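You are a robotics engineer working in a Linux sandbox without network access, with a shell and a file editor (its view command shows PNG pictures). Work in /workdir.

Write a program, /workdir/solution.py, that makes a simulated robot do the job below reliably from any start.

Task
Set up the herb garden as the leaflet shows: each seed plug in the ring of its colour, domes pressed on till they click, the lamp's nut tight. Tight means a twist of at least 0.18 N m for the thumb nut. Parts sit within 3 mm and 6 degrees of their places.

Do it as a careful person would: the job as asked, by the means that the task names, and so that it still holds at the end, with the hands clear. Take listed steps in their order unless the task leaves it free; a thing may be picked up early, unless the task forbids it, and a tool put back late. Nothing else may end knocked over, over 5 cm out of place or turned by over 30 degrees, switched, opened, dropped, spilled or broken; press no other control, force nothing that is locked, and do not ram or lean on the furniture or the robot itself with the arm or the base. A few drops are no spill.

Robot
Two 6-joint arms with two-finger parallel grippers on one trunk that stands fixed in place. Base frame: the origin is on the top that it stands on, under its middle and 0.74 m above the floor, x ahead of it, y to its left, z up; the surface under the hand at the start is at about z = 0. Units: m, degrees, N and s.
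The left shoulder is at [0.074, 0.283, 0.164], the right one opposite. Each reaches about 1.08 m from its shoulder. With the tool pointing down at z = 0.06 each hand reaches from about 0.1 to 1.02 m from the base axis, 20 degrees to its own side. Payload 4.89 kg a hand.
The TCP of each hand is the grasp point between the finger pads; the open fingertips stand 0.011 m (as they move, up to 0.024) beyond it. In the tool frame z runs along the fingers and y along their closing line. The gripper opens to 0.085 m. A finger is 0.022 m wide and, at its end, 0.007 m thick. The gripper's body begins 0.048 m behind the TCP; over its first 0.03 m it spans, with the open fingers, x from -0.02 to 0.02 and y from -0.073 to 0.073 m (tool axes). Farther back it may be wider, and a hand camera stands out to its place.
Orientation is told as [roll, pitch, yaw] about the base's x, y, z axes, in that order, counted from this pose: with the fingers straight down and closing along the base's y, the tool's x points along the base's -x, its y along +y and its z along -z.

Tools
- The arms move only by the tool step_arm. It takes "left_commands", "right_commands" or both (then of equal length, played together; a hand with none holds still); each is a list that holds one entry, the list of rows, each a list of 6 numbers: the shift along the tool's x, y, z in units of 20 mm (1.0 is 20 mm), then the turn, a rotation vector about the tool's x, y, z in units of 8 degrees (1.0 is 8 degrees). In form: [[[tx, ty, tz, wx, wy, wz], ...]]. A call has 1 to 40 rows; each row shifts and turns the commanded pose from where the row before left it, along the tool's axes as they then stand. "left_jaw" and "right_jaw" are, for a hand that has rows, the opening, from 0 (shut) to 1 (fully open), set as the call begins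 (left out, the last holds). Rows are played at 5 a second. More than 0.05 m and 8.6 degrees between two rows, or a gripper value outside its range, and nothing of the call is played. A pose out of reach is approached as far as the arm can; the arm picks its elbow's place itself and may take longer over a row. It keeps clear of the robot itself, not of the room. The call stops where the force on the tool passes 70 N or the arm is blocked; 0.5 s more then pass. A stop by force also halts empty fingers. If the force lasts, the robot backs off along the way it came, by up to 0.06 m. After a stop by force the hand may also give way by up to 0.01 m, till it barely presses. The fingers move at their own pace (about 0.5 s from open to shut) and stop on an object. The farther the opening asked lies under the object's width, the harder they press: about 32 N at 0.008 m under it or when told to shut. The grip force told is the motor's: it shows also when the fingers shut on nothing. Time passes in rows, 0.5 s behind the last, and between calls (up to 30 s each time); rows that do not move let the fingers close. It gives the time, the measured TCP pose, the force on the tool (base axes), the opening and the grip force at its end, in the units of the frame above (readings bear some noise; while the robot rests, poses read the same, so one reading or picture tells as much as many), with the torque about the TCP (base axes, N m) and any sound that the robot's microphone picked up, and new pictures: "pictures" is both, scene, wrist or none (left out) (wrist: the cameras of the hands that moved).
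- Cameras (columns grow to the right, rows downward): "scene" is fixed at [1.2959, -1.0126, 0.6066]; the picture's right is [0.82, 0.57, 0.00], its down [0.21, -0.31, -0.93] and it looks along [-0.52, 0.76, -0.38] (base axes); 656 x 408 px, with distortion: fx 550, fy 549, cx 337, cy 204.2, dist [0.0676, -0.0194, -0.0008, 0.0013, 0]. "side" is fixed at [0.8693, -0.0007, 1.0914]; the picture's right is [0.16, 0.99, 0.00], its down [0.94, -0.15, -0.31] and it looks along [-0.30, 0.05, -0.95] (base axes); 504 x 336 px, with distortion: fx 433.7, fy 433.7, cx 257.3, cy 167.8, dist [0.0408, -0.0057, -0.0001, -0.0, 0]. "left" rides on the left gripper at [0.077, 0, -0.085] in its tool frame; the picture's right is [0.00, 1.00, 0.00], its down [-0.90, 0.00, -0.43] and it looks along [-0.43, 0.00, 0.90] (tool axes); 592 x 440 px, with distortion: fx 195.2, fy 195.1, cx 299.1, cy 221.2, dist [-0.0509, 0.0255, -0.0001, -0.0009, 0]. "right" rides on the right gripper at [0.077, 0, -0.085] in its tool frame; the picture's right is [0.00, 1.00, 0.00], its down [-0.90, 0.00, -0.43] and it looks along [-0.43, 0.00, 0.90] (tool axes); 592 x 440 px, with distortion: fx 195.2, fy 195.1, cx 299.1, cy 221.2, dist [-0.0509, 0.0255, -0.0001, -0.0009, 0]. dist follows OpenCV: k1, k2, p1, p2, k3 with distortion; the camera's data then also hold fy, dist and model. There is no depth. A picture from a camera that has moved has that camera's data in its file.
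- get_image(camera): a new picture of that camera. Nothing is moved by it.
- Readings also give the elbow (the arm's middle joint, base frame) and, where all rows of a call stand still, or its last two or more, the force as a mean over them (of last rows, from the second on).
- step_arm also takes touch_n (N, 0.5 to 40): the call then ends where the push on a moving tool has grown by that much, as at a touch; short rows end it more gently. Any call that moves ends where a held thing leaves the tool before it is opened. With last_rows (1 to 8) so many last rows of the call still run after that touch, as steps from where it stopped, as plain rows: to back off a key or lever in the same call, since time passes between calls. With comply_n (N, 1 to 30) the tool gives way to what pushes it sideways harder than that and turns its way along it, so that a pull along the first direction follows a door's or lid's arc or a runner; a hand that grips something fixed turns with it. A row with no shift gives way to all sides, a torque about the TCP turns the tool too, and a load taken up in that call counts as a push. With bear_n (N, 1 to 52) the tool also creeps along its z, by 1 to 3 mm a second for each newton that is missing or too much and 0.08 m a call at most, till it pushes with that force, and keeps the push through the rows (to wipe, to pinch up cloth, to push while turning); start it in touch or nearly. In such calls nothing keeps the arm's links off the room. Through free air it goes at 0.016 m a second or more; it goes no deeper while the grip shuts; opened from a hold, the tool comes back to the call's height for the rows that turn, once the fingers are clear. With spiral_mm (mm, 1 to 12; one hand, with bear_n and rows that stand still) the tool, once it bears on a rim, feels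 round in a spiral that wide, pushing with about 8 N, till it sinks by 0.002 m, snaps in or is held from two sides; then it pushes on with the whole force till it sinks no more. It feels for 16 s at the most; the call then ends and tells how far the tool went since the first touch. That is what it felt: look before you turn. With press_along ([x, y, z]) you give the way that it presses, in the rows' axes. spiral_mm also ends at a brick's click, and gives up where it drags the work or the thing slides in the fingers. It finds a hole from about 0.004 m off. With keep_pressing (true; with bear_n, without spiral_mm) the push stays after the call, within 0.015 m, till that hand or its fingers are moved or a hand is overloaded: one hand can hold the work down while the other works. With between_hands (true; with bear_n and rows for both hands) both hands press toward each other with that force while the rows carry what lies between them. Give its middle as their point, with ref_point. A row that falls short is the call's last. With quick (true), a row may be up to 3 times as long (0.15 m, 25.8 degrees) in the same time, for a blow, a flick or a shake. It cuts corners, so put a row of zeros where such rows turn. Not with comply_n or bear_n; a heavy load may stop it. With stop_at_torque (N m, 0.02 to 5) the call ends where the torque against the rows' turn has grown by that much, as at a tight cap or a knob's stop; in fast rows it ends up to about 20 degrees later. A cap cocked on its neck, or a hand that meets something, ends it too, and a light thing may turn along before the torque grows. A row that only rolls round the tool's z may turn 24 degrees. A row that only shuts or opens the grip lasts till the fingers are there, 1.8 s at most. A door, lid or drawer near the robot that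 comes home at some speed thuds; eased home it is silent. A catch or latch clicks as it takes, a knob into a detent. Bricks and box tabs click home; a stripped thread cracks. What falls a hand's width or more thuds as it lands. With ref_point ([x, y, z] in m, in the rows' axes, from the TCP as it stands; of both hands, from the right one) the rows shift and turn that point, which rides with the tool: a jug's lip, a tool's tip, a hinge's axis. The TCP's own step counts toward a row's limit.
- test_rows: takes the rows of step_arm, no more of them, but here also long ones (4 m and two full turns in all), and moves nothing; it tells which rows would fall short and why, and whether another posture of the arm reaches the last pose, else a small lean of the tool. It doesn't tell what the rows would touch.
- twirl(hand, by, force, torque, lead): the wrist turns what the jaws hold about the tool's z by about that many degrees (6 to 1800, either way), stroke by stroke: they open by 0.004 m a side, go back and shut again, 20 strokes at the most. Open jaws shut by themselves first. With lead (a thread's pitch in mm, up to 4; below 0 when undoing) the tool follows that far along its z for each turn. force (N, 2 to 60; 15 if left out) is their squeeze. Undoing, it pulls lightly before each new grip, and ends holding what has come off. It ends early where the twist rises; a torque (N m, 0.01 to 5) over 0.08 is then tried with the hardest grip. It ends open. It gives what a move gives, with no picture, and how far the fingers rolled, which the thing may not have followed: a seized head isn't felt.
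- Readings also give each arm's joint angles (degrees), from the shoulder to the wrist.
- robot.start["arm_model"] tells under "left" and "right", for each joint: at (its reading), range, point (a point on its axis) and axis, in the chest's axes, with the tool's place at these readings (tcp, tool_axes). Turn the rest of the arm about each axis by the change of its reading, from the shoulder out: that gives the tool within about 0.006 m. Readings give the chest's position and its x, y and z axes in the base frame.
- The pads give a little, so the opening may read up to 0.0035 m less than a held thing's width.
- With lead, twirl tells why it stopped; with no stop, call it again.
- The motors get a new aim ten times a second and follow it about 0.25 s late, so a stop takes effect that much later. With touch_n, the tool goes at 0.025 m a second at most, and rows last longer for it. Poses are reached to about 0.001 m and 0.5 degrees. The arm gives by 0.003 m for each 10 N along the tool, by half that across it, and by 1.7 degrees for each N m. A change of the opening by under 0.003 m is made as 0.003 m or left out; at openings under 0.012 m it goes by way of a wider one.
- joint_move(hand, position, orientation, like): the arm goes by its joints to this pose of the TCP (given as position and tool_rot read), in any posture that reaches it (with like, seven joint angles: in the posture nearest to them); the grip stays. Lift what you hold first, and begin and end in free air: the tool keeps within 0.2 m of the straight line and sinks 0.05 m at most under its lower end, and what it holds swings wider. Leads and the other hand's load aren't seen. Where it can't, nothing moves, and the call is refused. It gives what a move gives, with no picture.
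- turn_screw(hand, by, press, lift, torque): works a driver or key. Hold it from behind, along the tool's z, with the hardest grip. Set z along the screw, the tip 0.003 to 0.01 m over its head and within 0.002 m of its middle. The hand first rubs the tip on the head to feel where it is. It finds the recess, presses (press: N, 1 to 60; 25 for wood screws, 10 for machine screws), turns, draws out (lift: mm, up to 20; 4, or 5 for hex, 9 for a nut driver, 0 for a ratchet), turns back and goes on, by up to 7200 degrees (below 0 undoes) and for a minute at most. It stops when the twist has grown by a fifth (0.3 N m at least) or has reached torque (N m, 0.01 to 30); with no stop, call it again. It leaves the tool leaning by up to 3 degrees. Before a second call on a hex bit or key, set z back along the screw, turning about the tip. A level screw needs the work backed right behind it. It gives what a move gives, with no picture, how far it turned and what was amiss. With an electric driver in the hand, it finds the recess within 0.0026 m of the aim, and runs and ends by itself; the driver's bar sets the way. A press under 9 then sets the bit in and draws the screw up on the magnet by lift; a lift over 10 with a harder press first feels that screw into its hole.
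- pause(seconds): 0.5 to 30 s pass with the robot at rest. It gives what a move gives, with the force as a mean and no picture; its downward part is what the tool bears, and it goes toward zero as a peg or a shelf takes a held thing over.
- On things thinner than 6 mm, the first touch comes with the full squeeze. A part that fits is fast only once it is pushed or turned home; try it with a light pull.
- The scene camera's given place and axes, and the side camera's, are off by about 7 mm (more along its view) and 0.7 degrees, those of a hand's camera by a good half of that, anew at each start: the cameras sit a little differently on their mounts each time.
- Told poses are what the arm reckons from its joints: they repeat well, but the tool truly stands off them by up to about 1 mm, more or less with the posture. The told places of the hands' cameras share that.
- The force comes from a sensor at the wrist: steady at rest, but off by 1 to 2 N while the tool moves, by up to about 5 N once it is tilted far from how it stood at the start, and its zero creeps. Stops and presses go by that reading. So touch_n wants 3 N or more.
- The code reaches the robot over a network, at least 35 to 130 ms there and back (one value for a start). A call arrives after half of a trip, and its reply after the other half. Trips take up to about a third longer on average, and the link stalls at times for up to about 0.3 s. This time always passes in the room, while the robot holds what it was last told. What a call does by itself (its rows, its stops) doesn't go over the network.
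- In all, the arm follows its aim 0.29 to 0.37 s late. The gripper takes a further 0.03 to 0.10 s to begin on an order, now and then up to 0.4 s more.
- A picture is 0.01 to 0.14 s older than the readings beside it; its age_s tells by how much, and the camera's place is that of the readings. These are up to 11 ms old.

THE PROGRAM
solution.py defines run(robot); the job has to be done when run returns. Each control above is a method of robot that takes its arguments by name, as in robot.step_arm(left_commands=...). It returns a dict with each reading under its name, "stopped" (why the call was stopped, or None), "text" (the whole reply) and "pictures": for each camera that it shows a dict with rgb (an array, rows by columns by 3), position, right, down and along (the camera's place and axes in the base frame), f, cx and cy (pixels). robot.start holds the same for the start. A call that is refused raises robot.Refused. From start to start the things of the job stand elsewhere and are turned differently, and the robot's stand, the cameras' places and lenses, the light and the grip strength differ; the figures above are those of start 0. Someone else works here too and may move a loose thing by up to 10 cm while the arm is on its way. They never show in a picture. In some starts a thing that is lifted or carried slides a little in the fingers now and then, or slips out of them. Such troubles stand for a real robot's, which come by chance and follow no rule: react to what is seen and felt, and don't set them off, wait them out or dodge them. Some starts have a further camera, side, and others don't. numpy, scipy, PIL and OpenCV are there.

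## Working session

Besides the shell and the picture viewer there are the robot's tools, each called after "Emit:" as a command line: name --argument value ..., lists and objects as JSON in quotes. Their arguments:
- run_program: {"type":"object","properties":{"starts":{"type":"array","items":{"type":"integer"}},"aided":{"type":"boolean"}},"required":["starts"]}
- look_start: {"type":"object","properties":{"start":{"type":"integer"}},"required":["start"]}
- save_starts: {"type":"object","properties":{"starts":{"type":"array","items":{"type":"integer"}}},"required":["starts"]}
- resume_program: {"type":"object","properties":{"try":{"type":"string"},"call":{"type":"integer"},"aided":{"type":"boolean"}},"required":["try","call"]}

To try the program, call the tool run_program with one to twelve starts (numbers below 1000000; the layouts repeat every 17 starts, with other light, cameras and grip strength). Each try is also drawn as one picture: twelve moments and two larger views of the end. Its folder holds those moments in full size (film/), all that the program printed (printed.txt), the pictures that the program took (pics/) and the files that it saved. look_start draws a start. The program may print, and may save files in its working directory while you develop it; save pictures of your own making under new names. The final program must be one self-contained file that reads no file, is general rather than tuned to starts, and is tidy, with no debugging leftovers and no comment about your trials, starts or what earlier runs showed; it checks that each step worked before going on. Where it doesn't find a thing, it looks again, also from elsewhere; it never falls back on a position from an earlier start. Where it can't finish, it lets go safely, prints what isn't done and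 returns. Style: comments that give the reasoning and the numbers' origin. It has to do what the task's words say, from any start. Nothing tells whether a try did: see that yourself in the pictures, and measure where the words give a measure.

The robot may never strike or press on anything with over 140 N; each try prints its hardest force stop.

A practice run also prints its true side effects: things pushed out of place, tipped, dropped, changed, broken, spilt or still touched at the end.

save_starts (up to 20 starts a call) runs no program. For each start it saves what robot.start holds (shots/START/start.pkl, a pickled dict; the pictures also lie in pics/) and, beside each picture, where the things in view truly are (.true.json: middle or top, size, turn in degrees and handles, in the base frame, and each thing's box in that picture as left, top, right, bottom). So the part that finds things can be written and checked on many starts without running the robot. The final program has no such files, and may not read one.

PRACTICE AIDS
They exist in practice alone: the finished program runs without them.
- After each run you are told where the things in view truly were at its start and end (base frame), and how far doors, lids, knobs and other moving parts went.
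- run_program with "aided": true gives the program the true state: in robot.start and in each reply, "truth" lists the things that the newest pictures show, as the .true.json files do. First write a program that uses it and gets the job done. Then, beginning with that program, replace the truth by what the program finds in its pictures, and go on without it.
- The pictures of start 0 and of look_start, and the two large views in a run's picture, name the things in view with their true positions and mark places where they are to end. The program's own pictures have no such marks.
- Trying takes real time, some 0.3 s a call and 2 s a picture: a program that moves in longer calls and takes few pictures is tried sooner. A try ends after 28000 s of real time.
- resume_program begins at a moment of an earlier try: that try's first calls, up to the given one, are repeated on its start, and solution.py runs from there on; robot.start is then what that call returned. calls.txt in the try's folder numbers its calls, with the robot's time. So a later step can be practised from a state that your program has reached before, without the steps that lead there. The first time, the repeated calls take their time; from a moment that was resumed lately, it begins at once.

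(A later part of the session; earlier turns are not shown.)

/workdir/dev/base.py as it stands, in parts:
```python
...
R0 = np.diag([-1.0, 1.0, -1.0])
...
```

View /workdir/tmp/a.png

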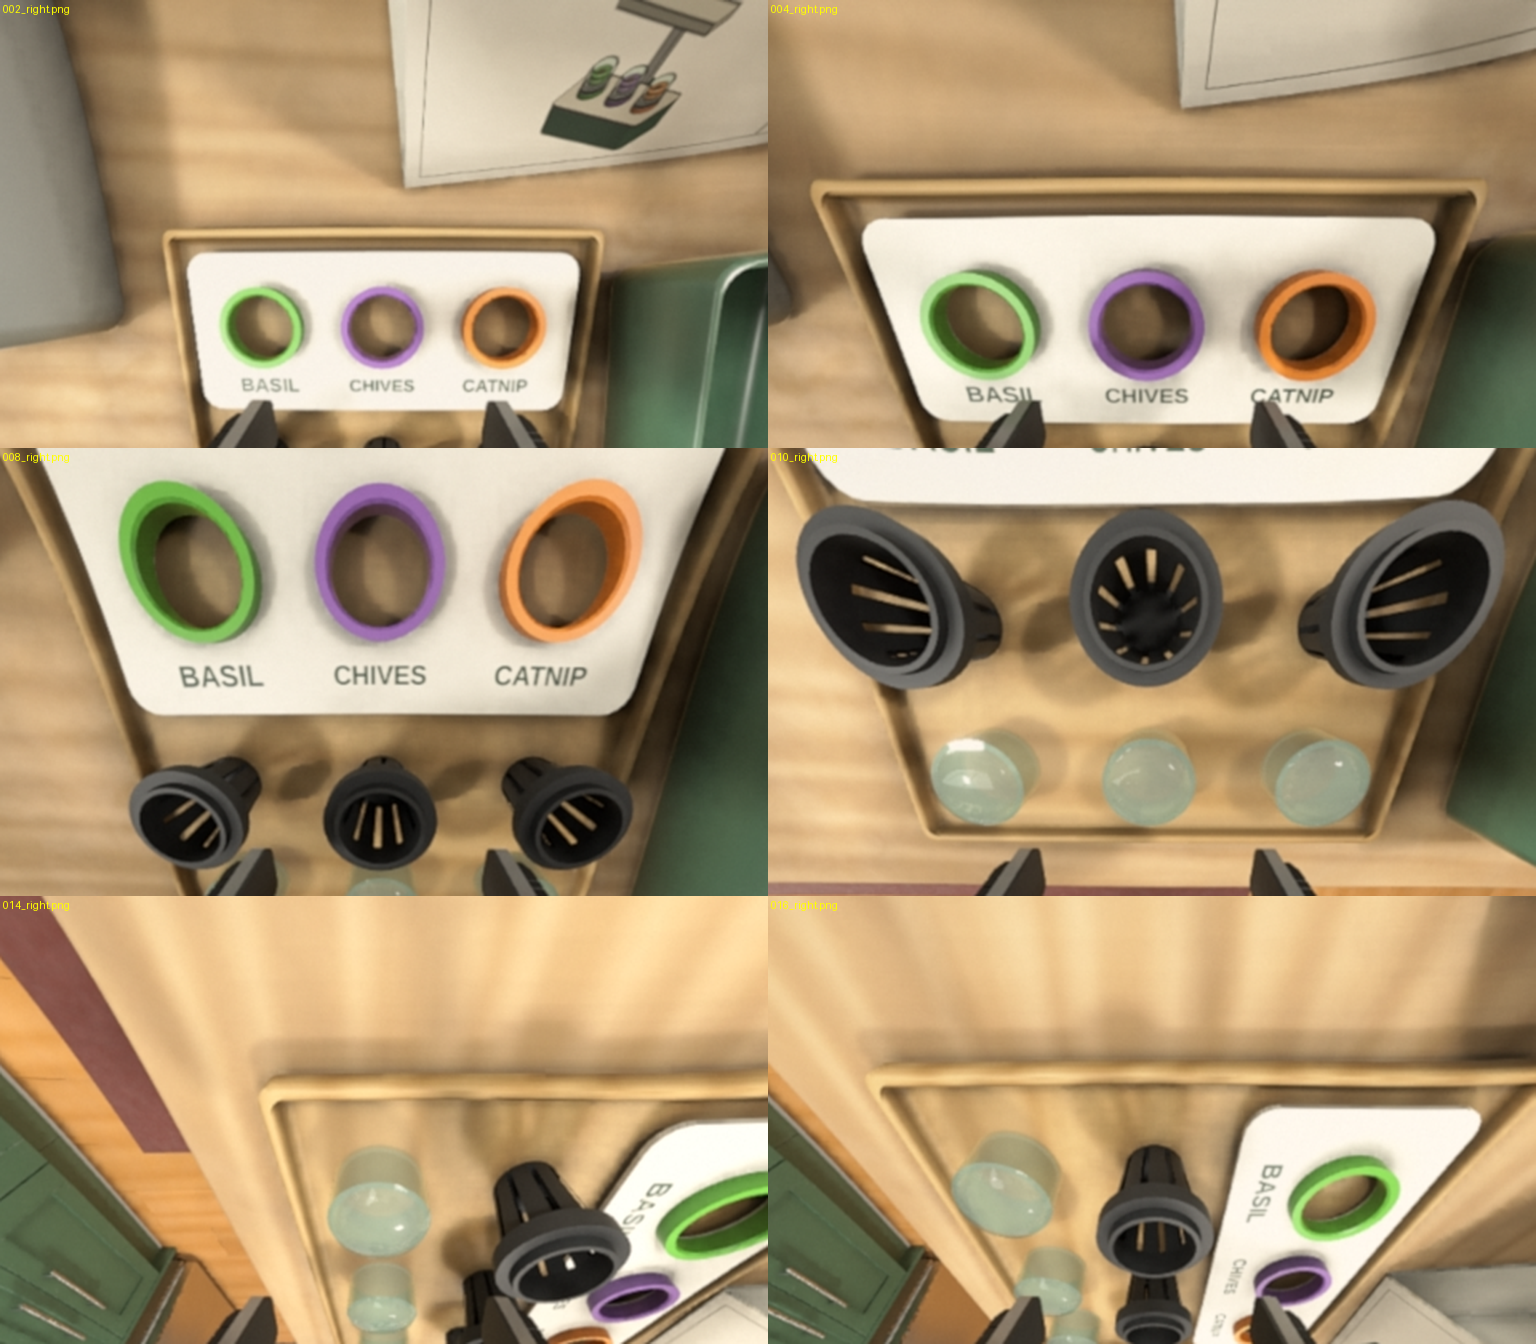

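View /workdir/tmp/b.png

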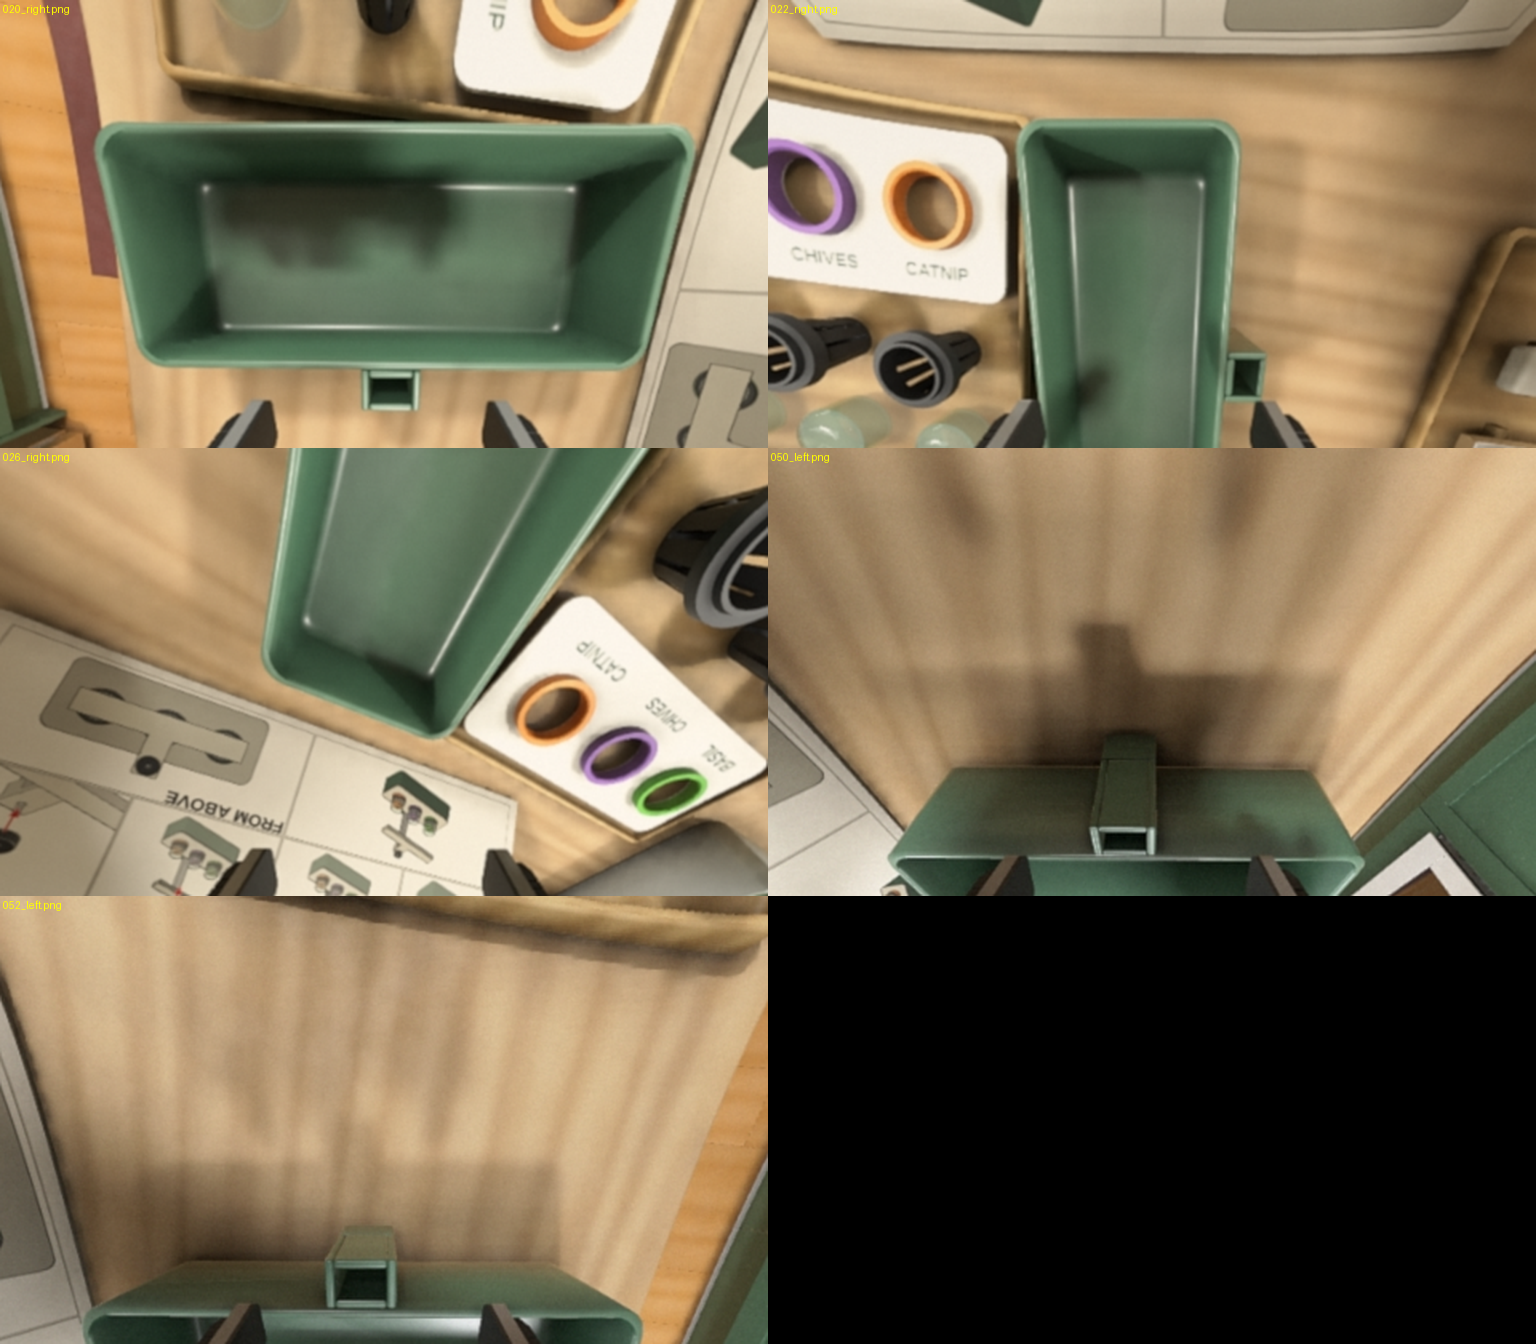

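View /workdir/tmp/c.png

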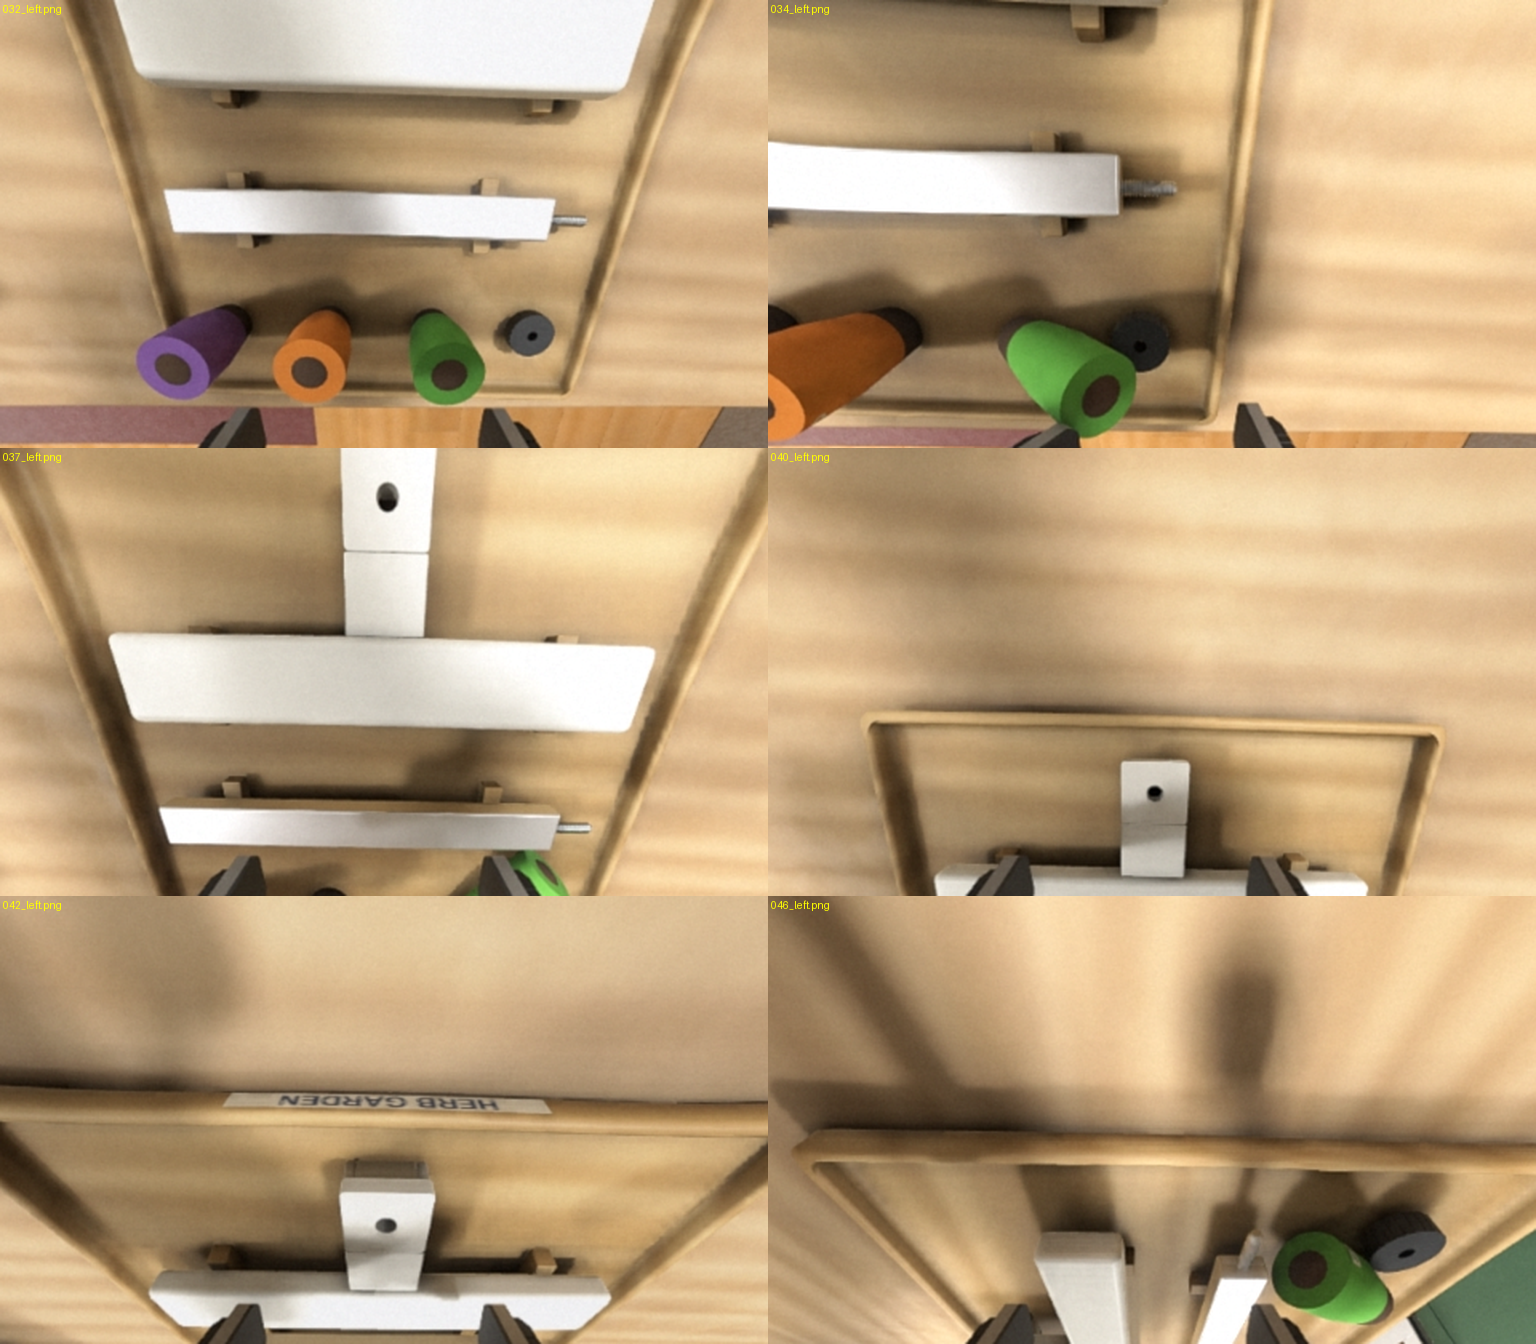

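```bash
cd /workdir; cat > dev/meas.py <<'EOF'
import numpy as np, json, cv2
from scipy.spatial.transform import Rotation as Rot
from scipy.optimize import least_squares
from scipy.ndimage import map_coordinates
class V:
    def __init__(s, path):
        s.name=path; j=json.load(open(path+'.json')); s.j=j
        s.rgb=cv2.imread(path+'.png')[:,:,::-1].copy()
        s.lab=cv2.cvtColor(s.rgb.astype(np.float32)/255,cv2.COLOR_RGB2Lab)
        U,_,Vt=np.linalg.svd(np.column_stack([j['right'],j['down'],j['along']])); s.R0=U@Vt; s.p0=np.array(j['position'])
        s.mount(np.zeros(6))
    def mount(s,m):
        s.R=s.R0@Rot.from_rotvec(m[3:6]).as_matrix(); s.p=s.p0+s.R0@m[:3]
    def proj(s,P):
        j=s.j;q=(np.asarray(P)-s.p)@s.R; x,y=q[...,0]/q[...,2],q[...,1]/q[...,2]
        k1,k2,p1,p2,k3=j['dist']; r2=x*x+y*y; g=1+r2*(k1+r2*(k2+r2*k3))
        return np.stack([j['f']*(x*g+2*p1*x*y+p2*(r2+2*x*x))+j['cx'], j['fy']*(y*g+p1*(r2+2*y*y)+2*p2*x*y)+j['cy']],-1)
    def ray(s,uv):
        j=s.j;K=np.array([[j['f'],0,j['cx']],[0,j['fy'],j['cy']],[0,0,1]])
        x=cv2.undistortPointsIter(np.array(uv,float).reshape(-1,1,2),K,np.array(j['dist'],float),None,None,(3,50,1e-9)).reshape(-1,2)
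        return np.c_[x,np.ones(len(x))]@s.R.T
    def onz(s,uv,z):
        d=s.ray(uv); return s.p+d*((z-s.p[2])/d[:,2])[:,None]
    def ortho(s,c,yaw,z,w,h,res=0.00025):
        a=np.radians(yaw); ex=np.array([np.cos(a),np.sin(a),0]); ey=np.array([-np.sin(a),np.cos(a),0])
        X,Y=np.meshgrid(np.arange(-w/2,w/2,res),-np.arange(-h/2,h/2,res))
        uv=s.proj(np.array([c[0],c[1],z])+X[...,None]*ex+Y[...,None]*ey).astype(np.float32)
        return cv2.remap(s.rgb,uv[...,0],uv[...,1],cv2.INTER_CUBIC)
def circ(x,y,z,r,n=40,a0=0,a1=360):
    a=np.radians(a0+(np.arange(n)+.5)*(a1-a0)/n)
    return np.c_[x+r*np.cos(a),y+r*np.sin(a),np.full(n,z)], np.c_[-np.sin(a),np.cos(a),0*a]
def seg(a,b,n=20):
    a,b=np.array(a,float),np.array(b,float); t=(np.arange(n)+.5)/n
    return a+t[:,None]*(b-a), np.tile((b-a)/np.linalg.norm(b-a),(n,1))
def rect(x0,x1,y0,y1,z,c=0.0,n=(20,10)):
    return [seg([x0+c,y0,z],[x1-c,y0,z],n[0]),seg([x1,y0+c,z],[x1,y1-c,z],n[1]),seg([x1-c,y1,z],[x0+c,y1,z],n[0]),seg([x0,y1-c,z],[x0,y0+c,z],n[1])]
def place(es,x,y,yaw):
    R=Rot.from_euler('z',yaw,degrees=True).as_matrix()
    return np.vstack([e[0] for e in es])@R.T+[x,y,0], np.vstack([e[1] for e in es])@R.T
def search(v,P,T,L,wts=(1,1,1)):
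    u=v.proj(P); t=v.proj(P+T*1e-4)-u; t/=np.linalg.norm(t,axis=1)[:,None]; n=np.c_[t[:,1],-t[:,0]]
    s=np.arange(-L-1,L+1.01,.25)
    q=u[:,None]+s[None,:,None]*n[:,None]
    pr=0
    for k in(-1,0,1):
        qq=q+k*t[:,None]
        pr=pr+np.stack([map_coordinates(v.lab[...,c],[qq[...,1],qq[...,0]],order=1,mode='nearest')*wts[c] for c in range(3)],-1)/3
    g=np.linalg.norm(pr[:,6:]-pr[:,:-6],axis=2); s2=s[3:-3]
    i=np.argmax((g*np.exp(-.5*(s2/(L*1.2))**2))[:,1:-1],1)+1; k=np.arange(len(i))
    ok=(i>1)&(i<len(s2)-2)
    gm=g[k,i]
    w=np.clip(g-0.6*gm[:,None],0,None)*(np.abs(s2[None]-s2[i][:,None])<1.6)
    off=(w*s2).sum(1)/(w.sum(1)+1e-9)
    H,W=v.rgb.shape[:2]
    ok&=(gm>4)&(u[:,0]>8)&(u[:,0]<W-8)&(u[:,1]>8)&(u[:,1]<250)&(((P-v.p)@v.R)[:,2]>0.02)
    return u+off[:,None]*n,n,ok
def bundle(par,free,jobs,Ls=(6,4,3,2,2),verbose=True,mk=lambda v:'m'):
    par=dict(par)
    def setm(p,v): v.mount(np.array([p.get(mk(v)+str(i),0) for i in range(6)])*[1e-3,1e-3,1e-3,np.pi/180,np.pi/180,np.pi/180])
    for L in Ls:
        obs=[]
        for v,fn in jobs:
            setm(par,v); P,T=fn(par); obs.append(search(v,P/1000,T,L))
        def res(x):
            p=dict(par); p.update(zip(free,x)); out=[]
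            for (v,fn),(q,n,ok) in zip(jobs,obs):
                setm(p,v); out.append(((v.proj(fn(p)[0]/1000)-q)*n).sum(1)[ok])
            return np.concatenate(out)
        r=least_squares(res,[par.get(k,0.0) for k in free],loss='cauchy',f_scale=max(.3,L/6),diff_step=None,x_scale='jac')
        par.update(zip(free,r.x))
    for v,fn in jobs: setm(par,v)
    sd=np.sqrt(np.diag(np.linalg.pinv(r.jac.T@r.jac)))*0.3
    if verbose:
        print('med res',np.median(np.abs(r.fun)).round(3),len(r.fun)); print(' '.join('%s=%.2f(%.2f)'%(k,x,e) for k,x,e in zip(free,r.x,sd)))
    return par
def draw(v,Ps,scale=4,pad=15,box=None):
    u=v.proj(np.vstack(Ps)); H,W=v.rgb.shape[:2]
    ins=(u[:,0]>0)&(u[:,0]<W)&(u[:,1]>0)&(u[:,1]<H); u=u[ins]
    x0,y0=np.maximum(u.min(0)-pad,0).astype(int); x1,y1=np.minimum(u.max(0)+pad,[W,H]).astype(int)
    if box: x0,y0,x1,y1=box
    im=cv2.resize(v.rgb[y0:y1,x0:x1],None,fx=scale,fy=scale,interpolation=cv2.INTER_CUBIC)
    for a in u: cv2.circle(im,(int(round((a[0]-x0+.5)*scale-.5)),int(round((a[1]-y0+.5)*scale-.5))),1,(255,0,0),-1)
    return im
def sheet(ims,out,W=1600):
    rows=[[]];x=0
    for i in ims:
        if x+i.shape[1]>W and rows[-1]: rows.append([]);x=0
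        rows[-1].append(i);x+=i.shape[1]+4
    Wm=max(sum(i.shape[1]+4 for i in r) for r in rows)
    m=np.zeros((sum(max(i.shape[0] for i in r)+4 for r in rows),Wm,3),np.uint8);y=0
    for r in rows:
        x=0
        for i in r: m[y:y+i.shape[0],x:x+i.shape[1]]=i;x+=i.shape[1]+4
        y+=max(i.shape[0] for i in r)+4
    cv2.imwrite(out,m[:,:,::-1])
EOF
cat > dev/m1.py <<'EOF'
from meas import *
P='../runs/002_start0/pics/'
vs={k:V(P+k) for k in ['002_right','004_right','008_right','010_right','014_right','016_right','020_right','022_right','026_right']}
def deck(p): return place(rect(-p['dl'],p['dl'],-p['dw'],p['dw'],p['dz'],14),p['dx'],p['dy'],p['da'])
def rin(p):
    return place([circ(k*p['rp'],p['ry'],p['rz'],p['ri']) for k in(-1,0,1)]+[circ(k*p['rp'],p['ry'],p['rz'],p['ro']) for k in(-1,0,1)],p['dx'],p['dy'],p['da'])
def tank(p): return place(rect(-p['tl'],p['tl'],-p['tw'],p['tw'],p['tz'],14),p['tx'],p['ty'],p['ta'])
par=dict(dl=130,dw=55,dz=16,dx=440,dy=-315,da=90,rp=75,ry=0,rz=26,ri=21,ro=26,tl=130,tw=55,tz=75,tx=516.4,ty=-85.4,ta=7)
M=['m%d'%i for i in range(6)]
jobs=[(vs[k],deck) for k in ['002_right','004_right','008_right','016_right','022_right','026_right']]+[(vs[k],tank) for k in ['020_right','022_right','026_right']]
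par=bundle(par,M+['dx','dy','da','tx','ty','ta','dz'],jobs,(10,6,4,3))
jobs+=[(vs[k],rin) for k in ['002_right','004_right','008_right','016_right','022_right']]
par=bundle(par,M+['dx','dy','da','tx','ty','ta','dz','rp','ry','rz','ri','ro'],jobs,(3,2,2))
par=bundle(par,M+list(k for k in par if k[0]!='m'),jobs,(2,2))
sheet([draw(vs[k],[deck(par)[0]/1000,rin(par)[0]/1000],3) for k in ['004_right','008_right','016_right']]+[draw(vs['020_right'],[tank(par)[0]/1000],3)],'../tmp/a.png',2200)
import pickle; pickle.dump(par,open('../tmp/par1.pkl','wb'))
EOF
cd dev; python3 m1.py
```

```text
med res 0.154 375
m0=3.13(0.13) m1=2.88(0.13) m2=-8.40(0.08) m3=-0.01(0.03) m4=-0.56(0.02) m5=-0.21(0.02) dx=439.32(0.05) dy=-315.20(0.06) da=89.96(0.03) tx=515.89(0.05) ty=-85.91(0.05) ta=6.86(0.04) dz=17.61(0.09)
med res 0.549 1149
m0=3.26(0.10) m1=2.86(0.14) m2=-8.59(0.08) m3=-0.02(0.04) m4=-0.59(0.02) m5=-0.21(0.02) dx=439.29(0.05) dy=-315.15(0.06) da=89.94(0.02) tx=515.91(0.06) ty=-85.93(0.05) ta=6.83(0.04) dz=17.80(0.10) rp=77.21(0.06) ry=1.89(0.05) rz=25.75(0.11) ri=22.56(0.04) ro=25.19(0.04)
med res 0.414 1272
m0=3.23(0.09) m1=2.57(0.18) m2=-8.07(0.18) m3=-0.01(0.03) m4=-0.59(0.02) m5=-0.24(0.01) dl=130.46(0.06) dw=55.10(0.03) dz=16.72(0.20) dx=439.20(0.06) dy=-315.27(0.05) da=89.95(0.02) rp=78.29(0.05) ry=2.89(0.04) rz=25.82(0.21) ri=23.81(0.03) ro=24.34(0.03) tl=128.96(0.22) tw=54.29(0.11) tz=76.27(0.39) tx=515.48(0.08) ty=-86.03(0.07) ta=6.78(0.04)
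```

View /workdir/tmp/a.png

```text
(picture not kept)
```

```bash
cd /workdir/dev; cat > m2.py <<'EOF'
from meas import *
import pickle
P='../runs/002_start0/pics/'
vs={k:V(P+k) for k in ['002_right','004_right','008_right','010_right','014_right','016_right','020_right','022_right','026_right']}
par=pickle.load(open('../tmp/par1.pkl','rb'))
par.update(rp=79,ry=5,ri=21,ro=26.5,rz=26)
def deck(p): return place(rect(-p['dl'],p['dl'],-p['dw'],p['dw'],p['dz'],14),p['dx'],p['dy'],p['da'])
def half(v,x,y,yaw,cx,cy,z,r,far,n=20,span=70):
    a=np.radians(yaw); c=np.array([x+cx*np.cos(a)-cy*np.sin(a),y+cx*np.sin(a)+cy*np.cos(a)])
    d=c-v.p0[:2]*1000; b=np.degrees(np.arctan2(d[1],d[0]))+(0 if far else 180)
    return circ(c[0],c[1],z,r,n,b-span,b+span)
def cat(es): return np.vstack([e[0] for e in es]),np.vstack([e[1] for e in es])
def rin(v):
    return lambda p: cat([half(v,p['dx'],p['dy'],p['da'],k*p['rp'],p['ry'],p['rz'],p['ro'],True) for k in(-1,0,1)]+[half(v,p['dx'],p['dy'],p['da'],k*p['rp'],p['ry'],p['rz'],p['ri'],False) for k in(-1,0,1)])
def tank(p): return place(rect(-p['tl'],p['tl'],-p['tw'],p['tw'],p['tz'],14),p['tx'],p['ty'],p['ta'])
M=['m%d'%i for i in range(6)]
jobs=[(vs[k],deck) for k in ['002_right','004_right','008_right','016_right','022_right','026_right']]+[(vs[k],tank) for k in ['020_right','022_right','026_right']]
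jobs+=[(vs[k],rin(vs[k])) for k in ['002_right','004_right','008_right','016_right','022_right']]
par=bundle(par,M+list(k for k in par if k[0]!='m'),jobs,(4,3,2,2))
# baskets, domes
par.update(bx=537,by=-315,bz=64,bfz=58,bfr=26,bni=18.5,bno=21.5,ox=613,oy=-315,oz=36,orr=24,bp=89.5)
def bas(v): return lambda p: cat([half(v,p['bx'],p['by'],90,k*p['bp'],0,p['bfz'],p['bfr'],True) for k in(-1,0,1)]+[half(v,p['bx'],p['by'],90,k*p['bp'],0,p['bz'],p['bni'],True,span=120) for k in(-1,0,1)])
def dom(v): return lambda p: cat([half(v,p['ox'],p['oy'],90,k*p['bp'],0,p['oz'],p['orr'],True) for k in(-1,0,1)])
j2=[(vs[k],bas(vs[k])) for k in ['008_right','010_right','016_right','014_right','022_right']]+[(vs[k],dom(vs[k])) for k in ['010_right','016_right','014_right']]
par=bundle(par,['bx','by','bz','bfz','bfr','bni','ox','oy','oz','orr','bp'],j2,(4,3,2,2))
pickle.dump(par,open('../tmp/par2.pkl','wb'))
ims=[draw(vs['008_right'],[rin(vs['008_right'])(par)[0]/1000],4)]
for k,b in [('014_right',(250,140,470,265)),('016_right',(160,130,350,250)),('010_right',(70,20,360,245))]:
    ims.append(draw(vs[k],[bas(vs[k])(par)[0]/1000,dom(vs[k])(par)[0]/1000],4 if k!='010_right' else 3,box=b))
ims.append(vs['020_right'].ortho(np.array([par['tx']-66*np.sin(np.radians(par['ta'])),par['ty']+66*np.cos(np.radians(par['ta']))])/1000,par['ta'],.075,.05,.05,.0001))
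sheet(ims,'../tmp/a.png',1700)
EOF
python3 m2.py
```

```text
med res 0.164 882
m0=3.32(0.07) m1=2.08(0.16) m2=-7.73(0.18) m3=-0.09(0.03) m4=-0.60(0.01) m5=-0.24(0.01) dl=130.41(0.06) dw=55.08(0.03) dz=16.30(0.19) dx=439.10(0.05) dy=-315.18(0.04) da=89.96(0.02) rp=80.04(0.03) ry=6.00(0.04) rz=26.04(0.19) ri=21.60(0.04) ro=27.18(0.05) tl=129.05(0.21) tw=54.35(0.10) tz=75.68(0.38) tx=515.42(0.07) ty=-86.12(0.07) ta=6.73(0.04)
med res 0.292 403
bx=536.06(0.03) by=-314.95(0.03) bz=64.72(0.07) bfz=59.64(0.10) bfr=25.91(0.07) bni=17.92(0.03) ox=612.57(0.10) oy=-315.12(0.08) oz=34.28(0.35) orr=24.00(0.28) bp=89.81(0.04)
```

View /workdir/tmp/a.png

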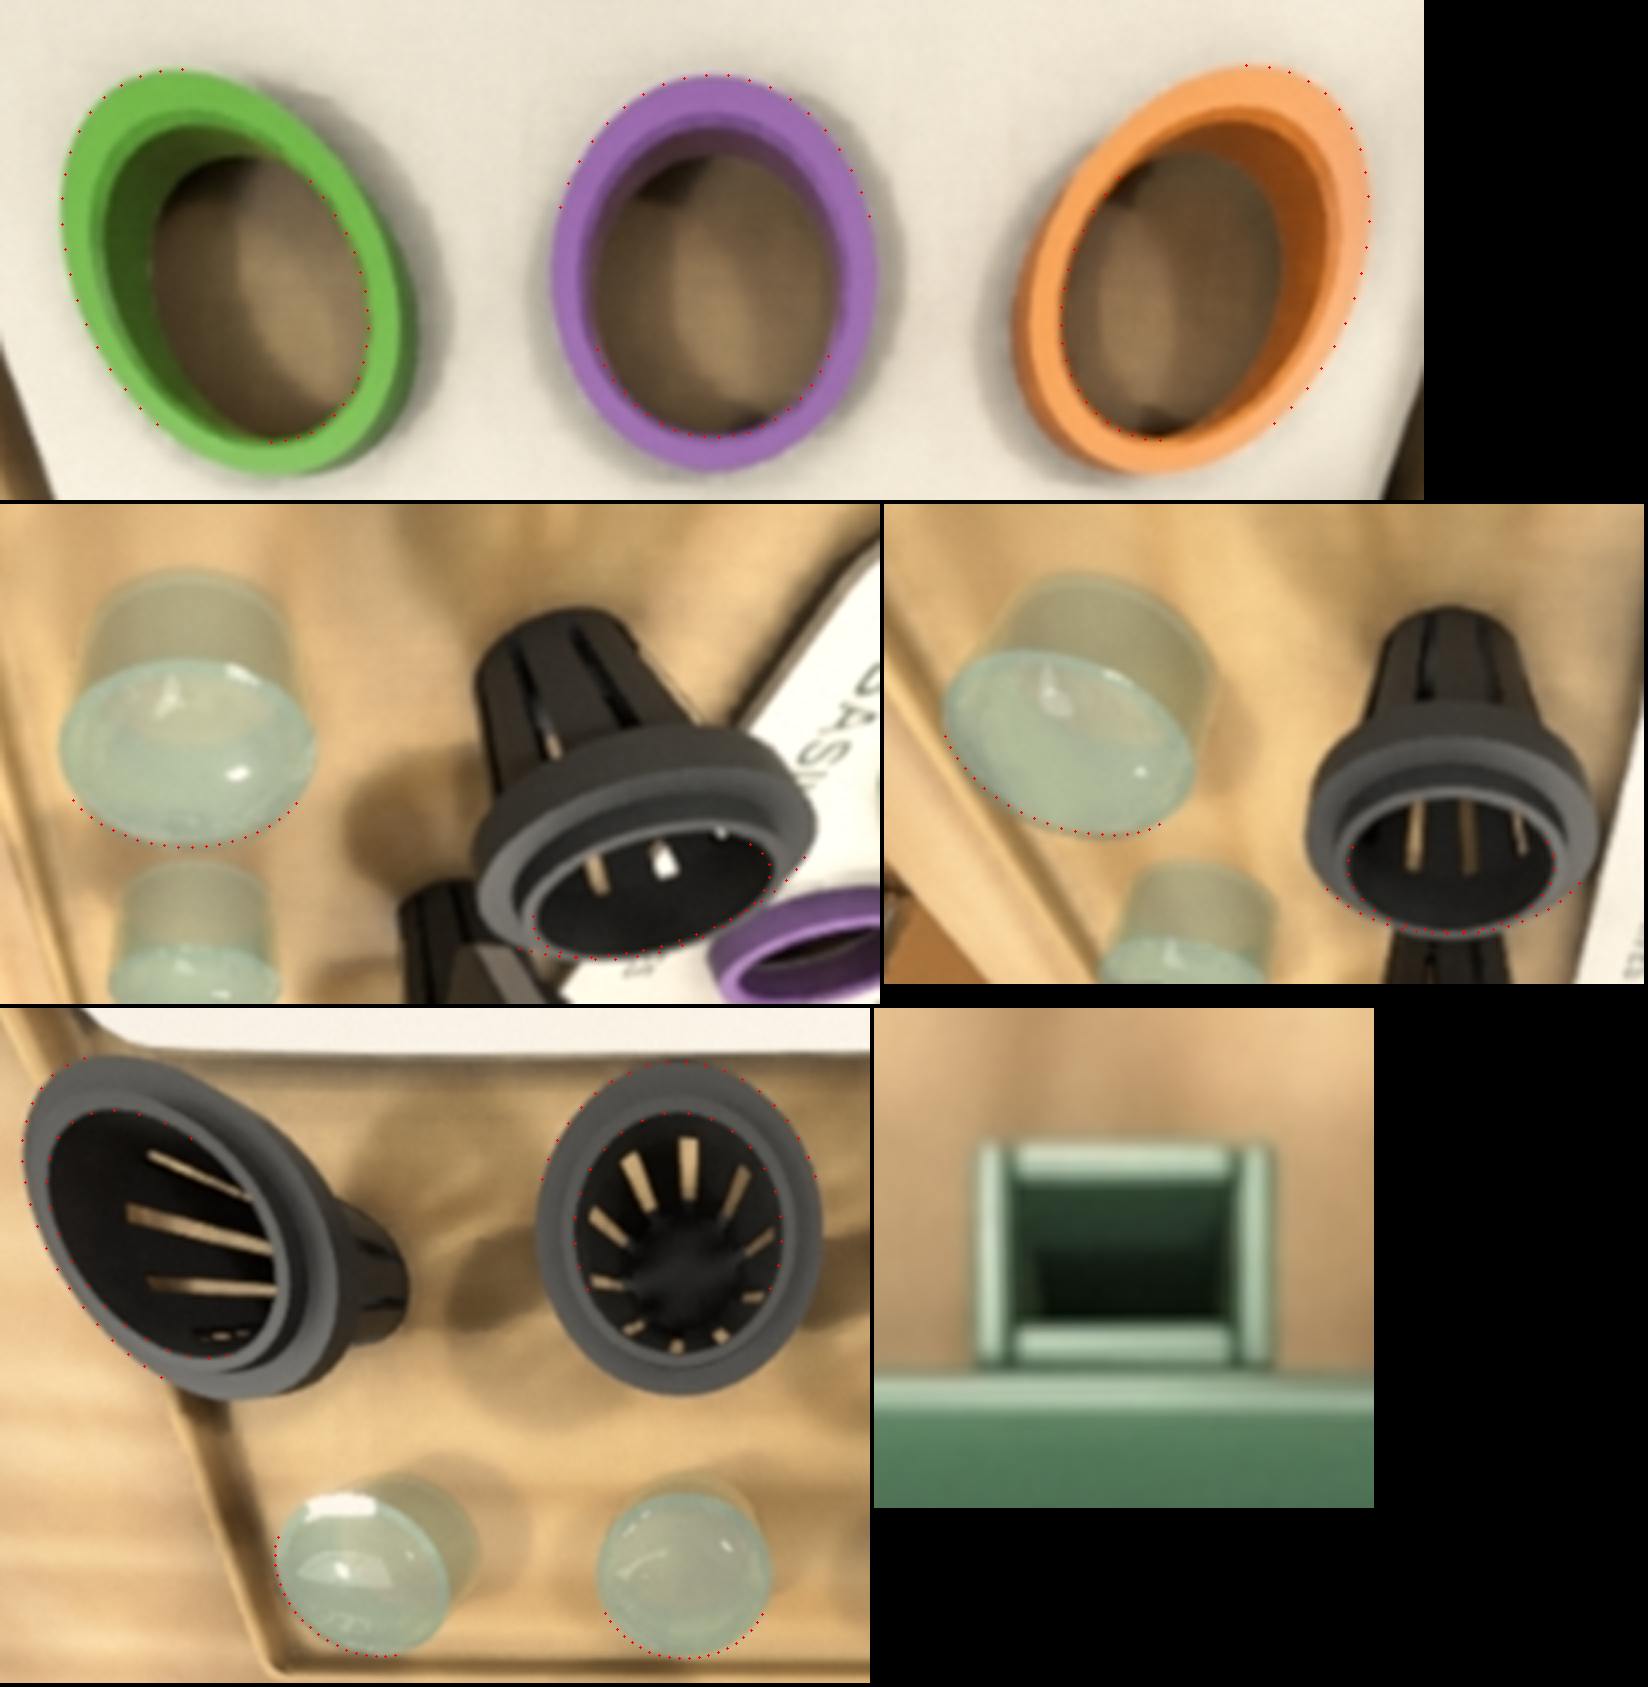

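```bash
cd /workdir/dev; cat > m3.py <<'EOF'
from meas import *
import pickle
P='../runs/002_start0/pics/'
vs={k:V(P+k+'_left') for k in ['000','032','034','037','040','042','046','050','052']}
def cat(es): return np.vstack([e[0] for e in es]),np.vstack([e[1] for e in es])
par=dict(lx=465,ly=305,la=89,ll=110,l0=-46.5,l1=-6.5,lz=33,aw=14,a1=46.5,hy=35,hr=3.5,px=566,py=303,pa=89,p0=-113.5,p1=96.5,pw=11,pz=29,tx=515.42,ty=-86.12,ta=6.73,sz=75,sw=15,s1=77.5,az=33)
def bar(p): return place(rect(-p['ll'],p['ll'],p['l0'],p['l1'],p['lz'],6,(20,5)),p['lx'],p['ly'],p['la'])
def arm(p): return place(rect(-p['aw'],p['aw'],p['l1'],p['a1'],p['az'],3,(6,10))[1:],p['lx'],p['ly'],p['la'])
def hole(p): return place([circ(0,p['hy'],p['az'],p['hr'],12)],p['lx'],p['ly'],p['la'])
def post(p): return place(rect(p['p0'],p['p1'],-p['pw'],p['pw'],p['pz'],2,(20,5)),p['px'],p['py'],p['pa'])
M=['m%d'%i for i in range(6)]
ims=[]
for k,z in [('037',.033),('040',.033),('032',.029)]:
    ims.append(vs[k].ortho((.52,.303),89,z,.3,.26,.0005))
par.update(m0=0)
jobs=[(vs[k],bar) for k in ['000','037','032']]+[(vs[k],post) for k in ['000','032','034','037']]+[(vs[k],arm) for k in ['037','040','042']]
par=bundle(par,M[:3],jobs,(14,10,6))
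par=bundle(par,M+['la','pa','l1','aw','p1'],jobs,(6,4,3,2))
jobs+=[(vs[k],hole) for k in ['037','040','042']]
par=bundle(par,M+['la','pa','l1','aw','p1','hy','hr','a1','px','az'],jobs,(4,3,2,2))
ims=[]
for k in ['037','040','042','032','034']:
    ims.append(draw(vs[k],[f(par)[0]/1000 for f in(bar,arm,hole,post)],2,box=(90,0,500,270)))
sheet(ims,'../tmp/a.png',1700)
pickle.dump(par,open('../tmp/par3.pkl','wb'))
EOF
python3 m3.py
```

```text
med res 0.772 343
m0=3.80(0.06) m1=2.26(0.03) m2=-3.59(0.06)
med res 0.223 331
m0=4.29(0.09) m1=2.15(0.07) m2=-3.66(0.09) m3=0.03(0.02) m4=0.05(0.03) m5=-0.28(0.02) la=88.90(0.04) pa=88.88(0.04) l1=-7.73(0.12) aw=15.18(0.04) p1=91.94(0.13)
med res 0.203 358
m0=4.37(0.09) m1=2.12(0.07) m2=-3.55(0.09) m3=0.04(0.02) m4=0.01(0.04) m5=-0.26(0.02) la=88.85(0.05) pa=88.85(0.04) l1=-7.74(0.11) aw=15.32(0.04) p1=91.84(0.11) hy=33.16(0.11) hr=3.53(0.06) a1=48.01(0.14) px=565.93(0.06) az=32.06(0.14)
```

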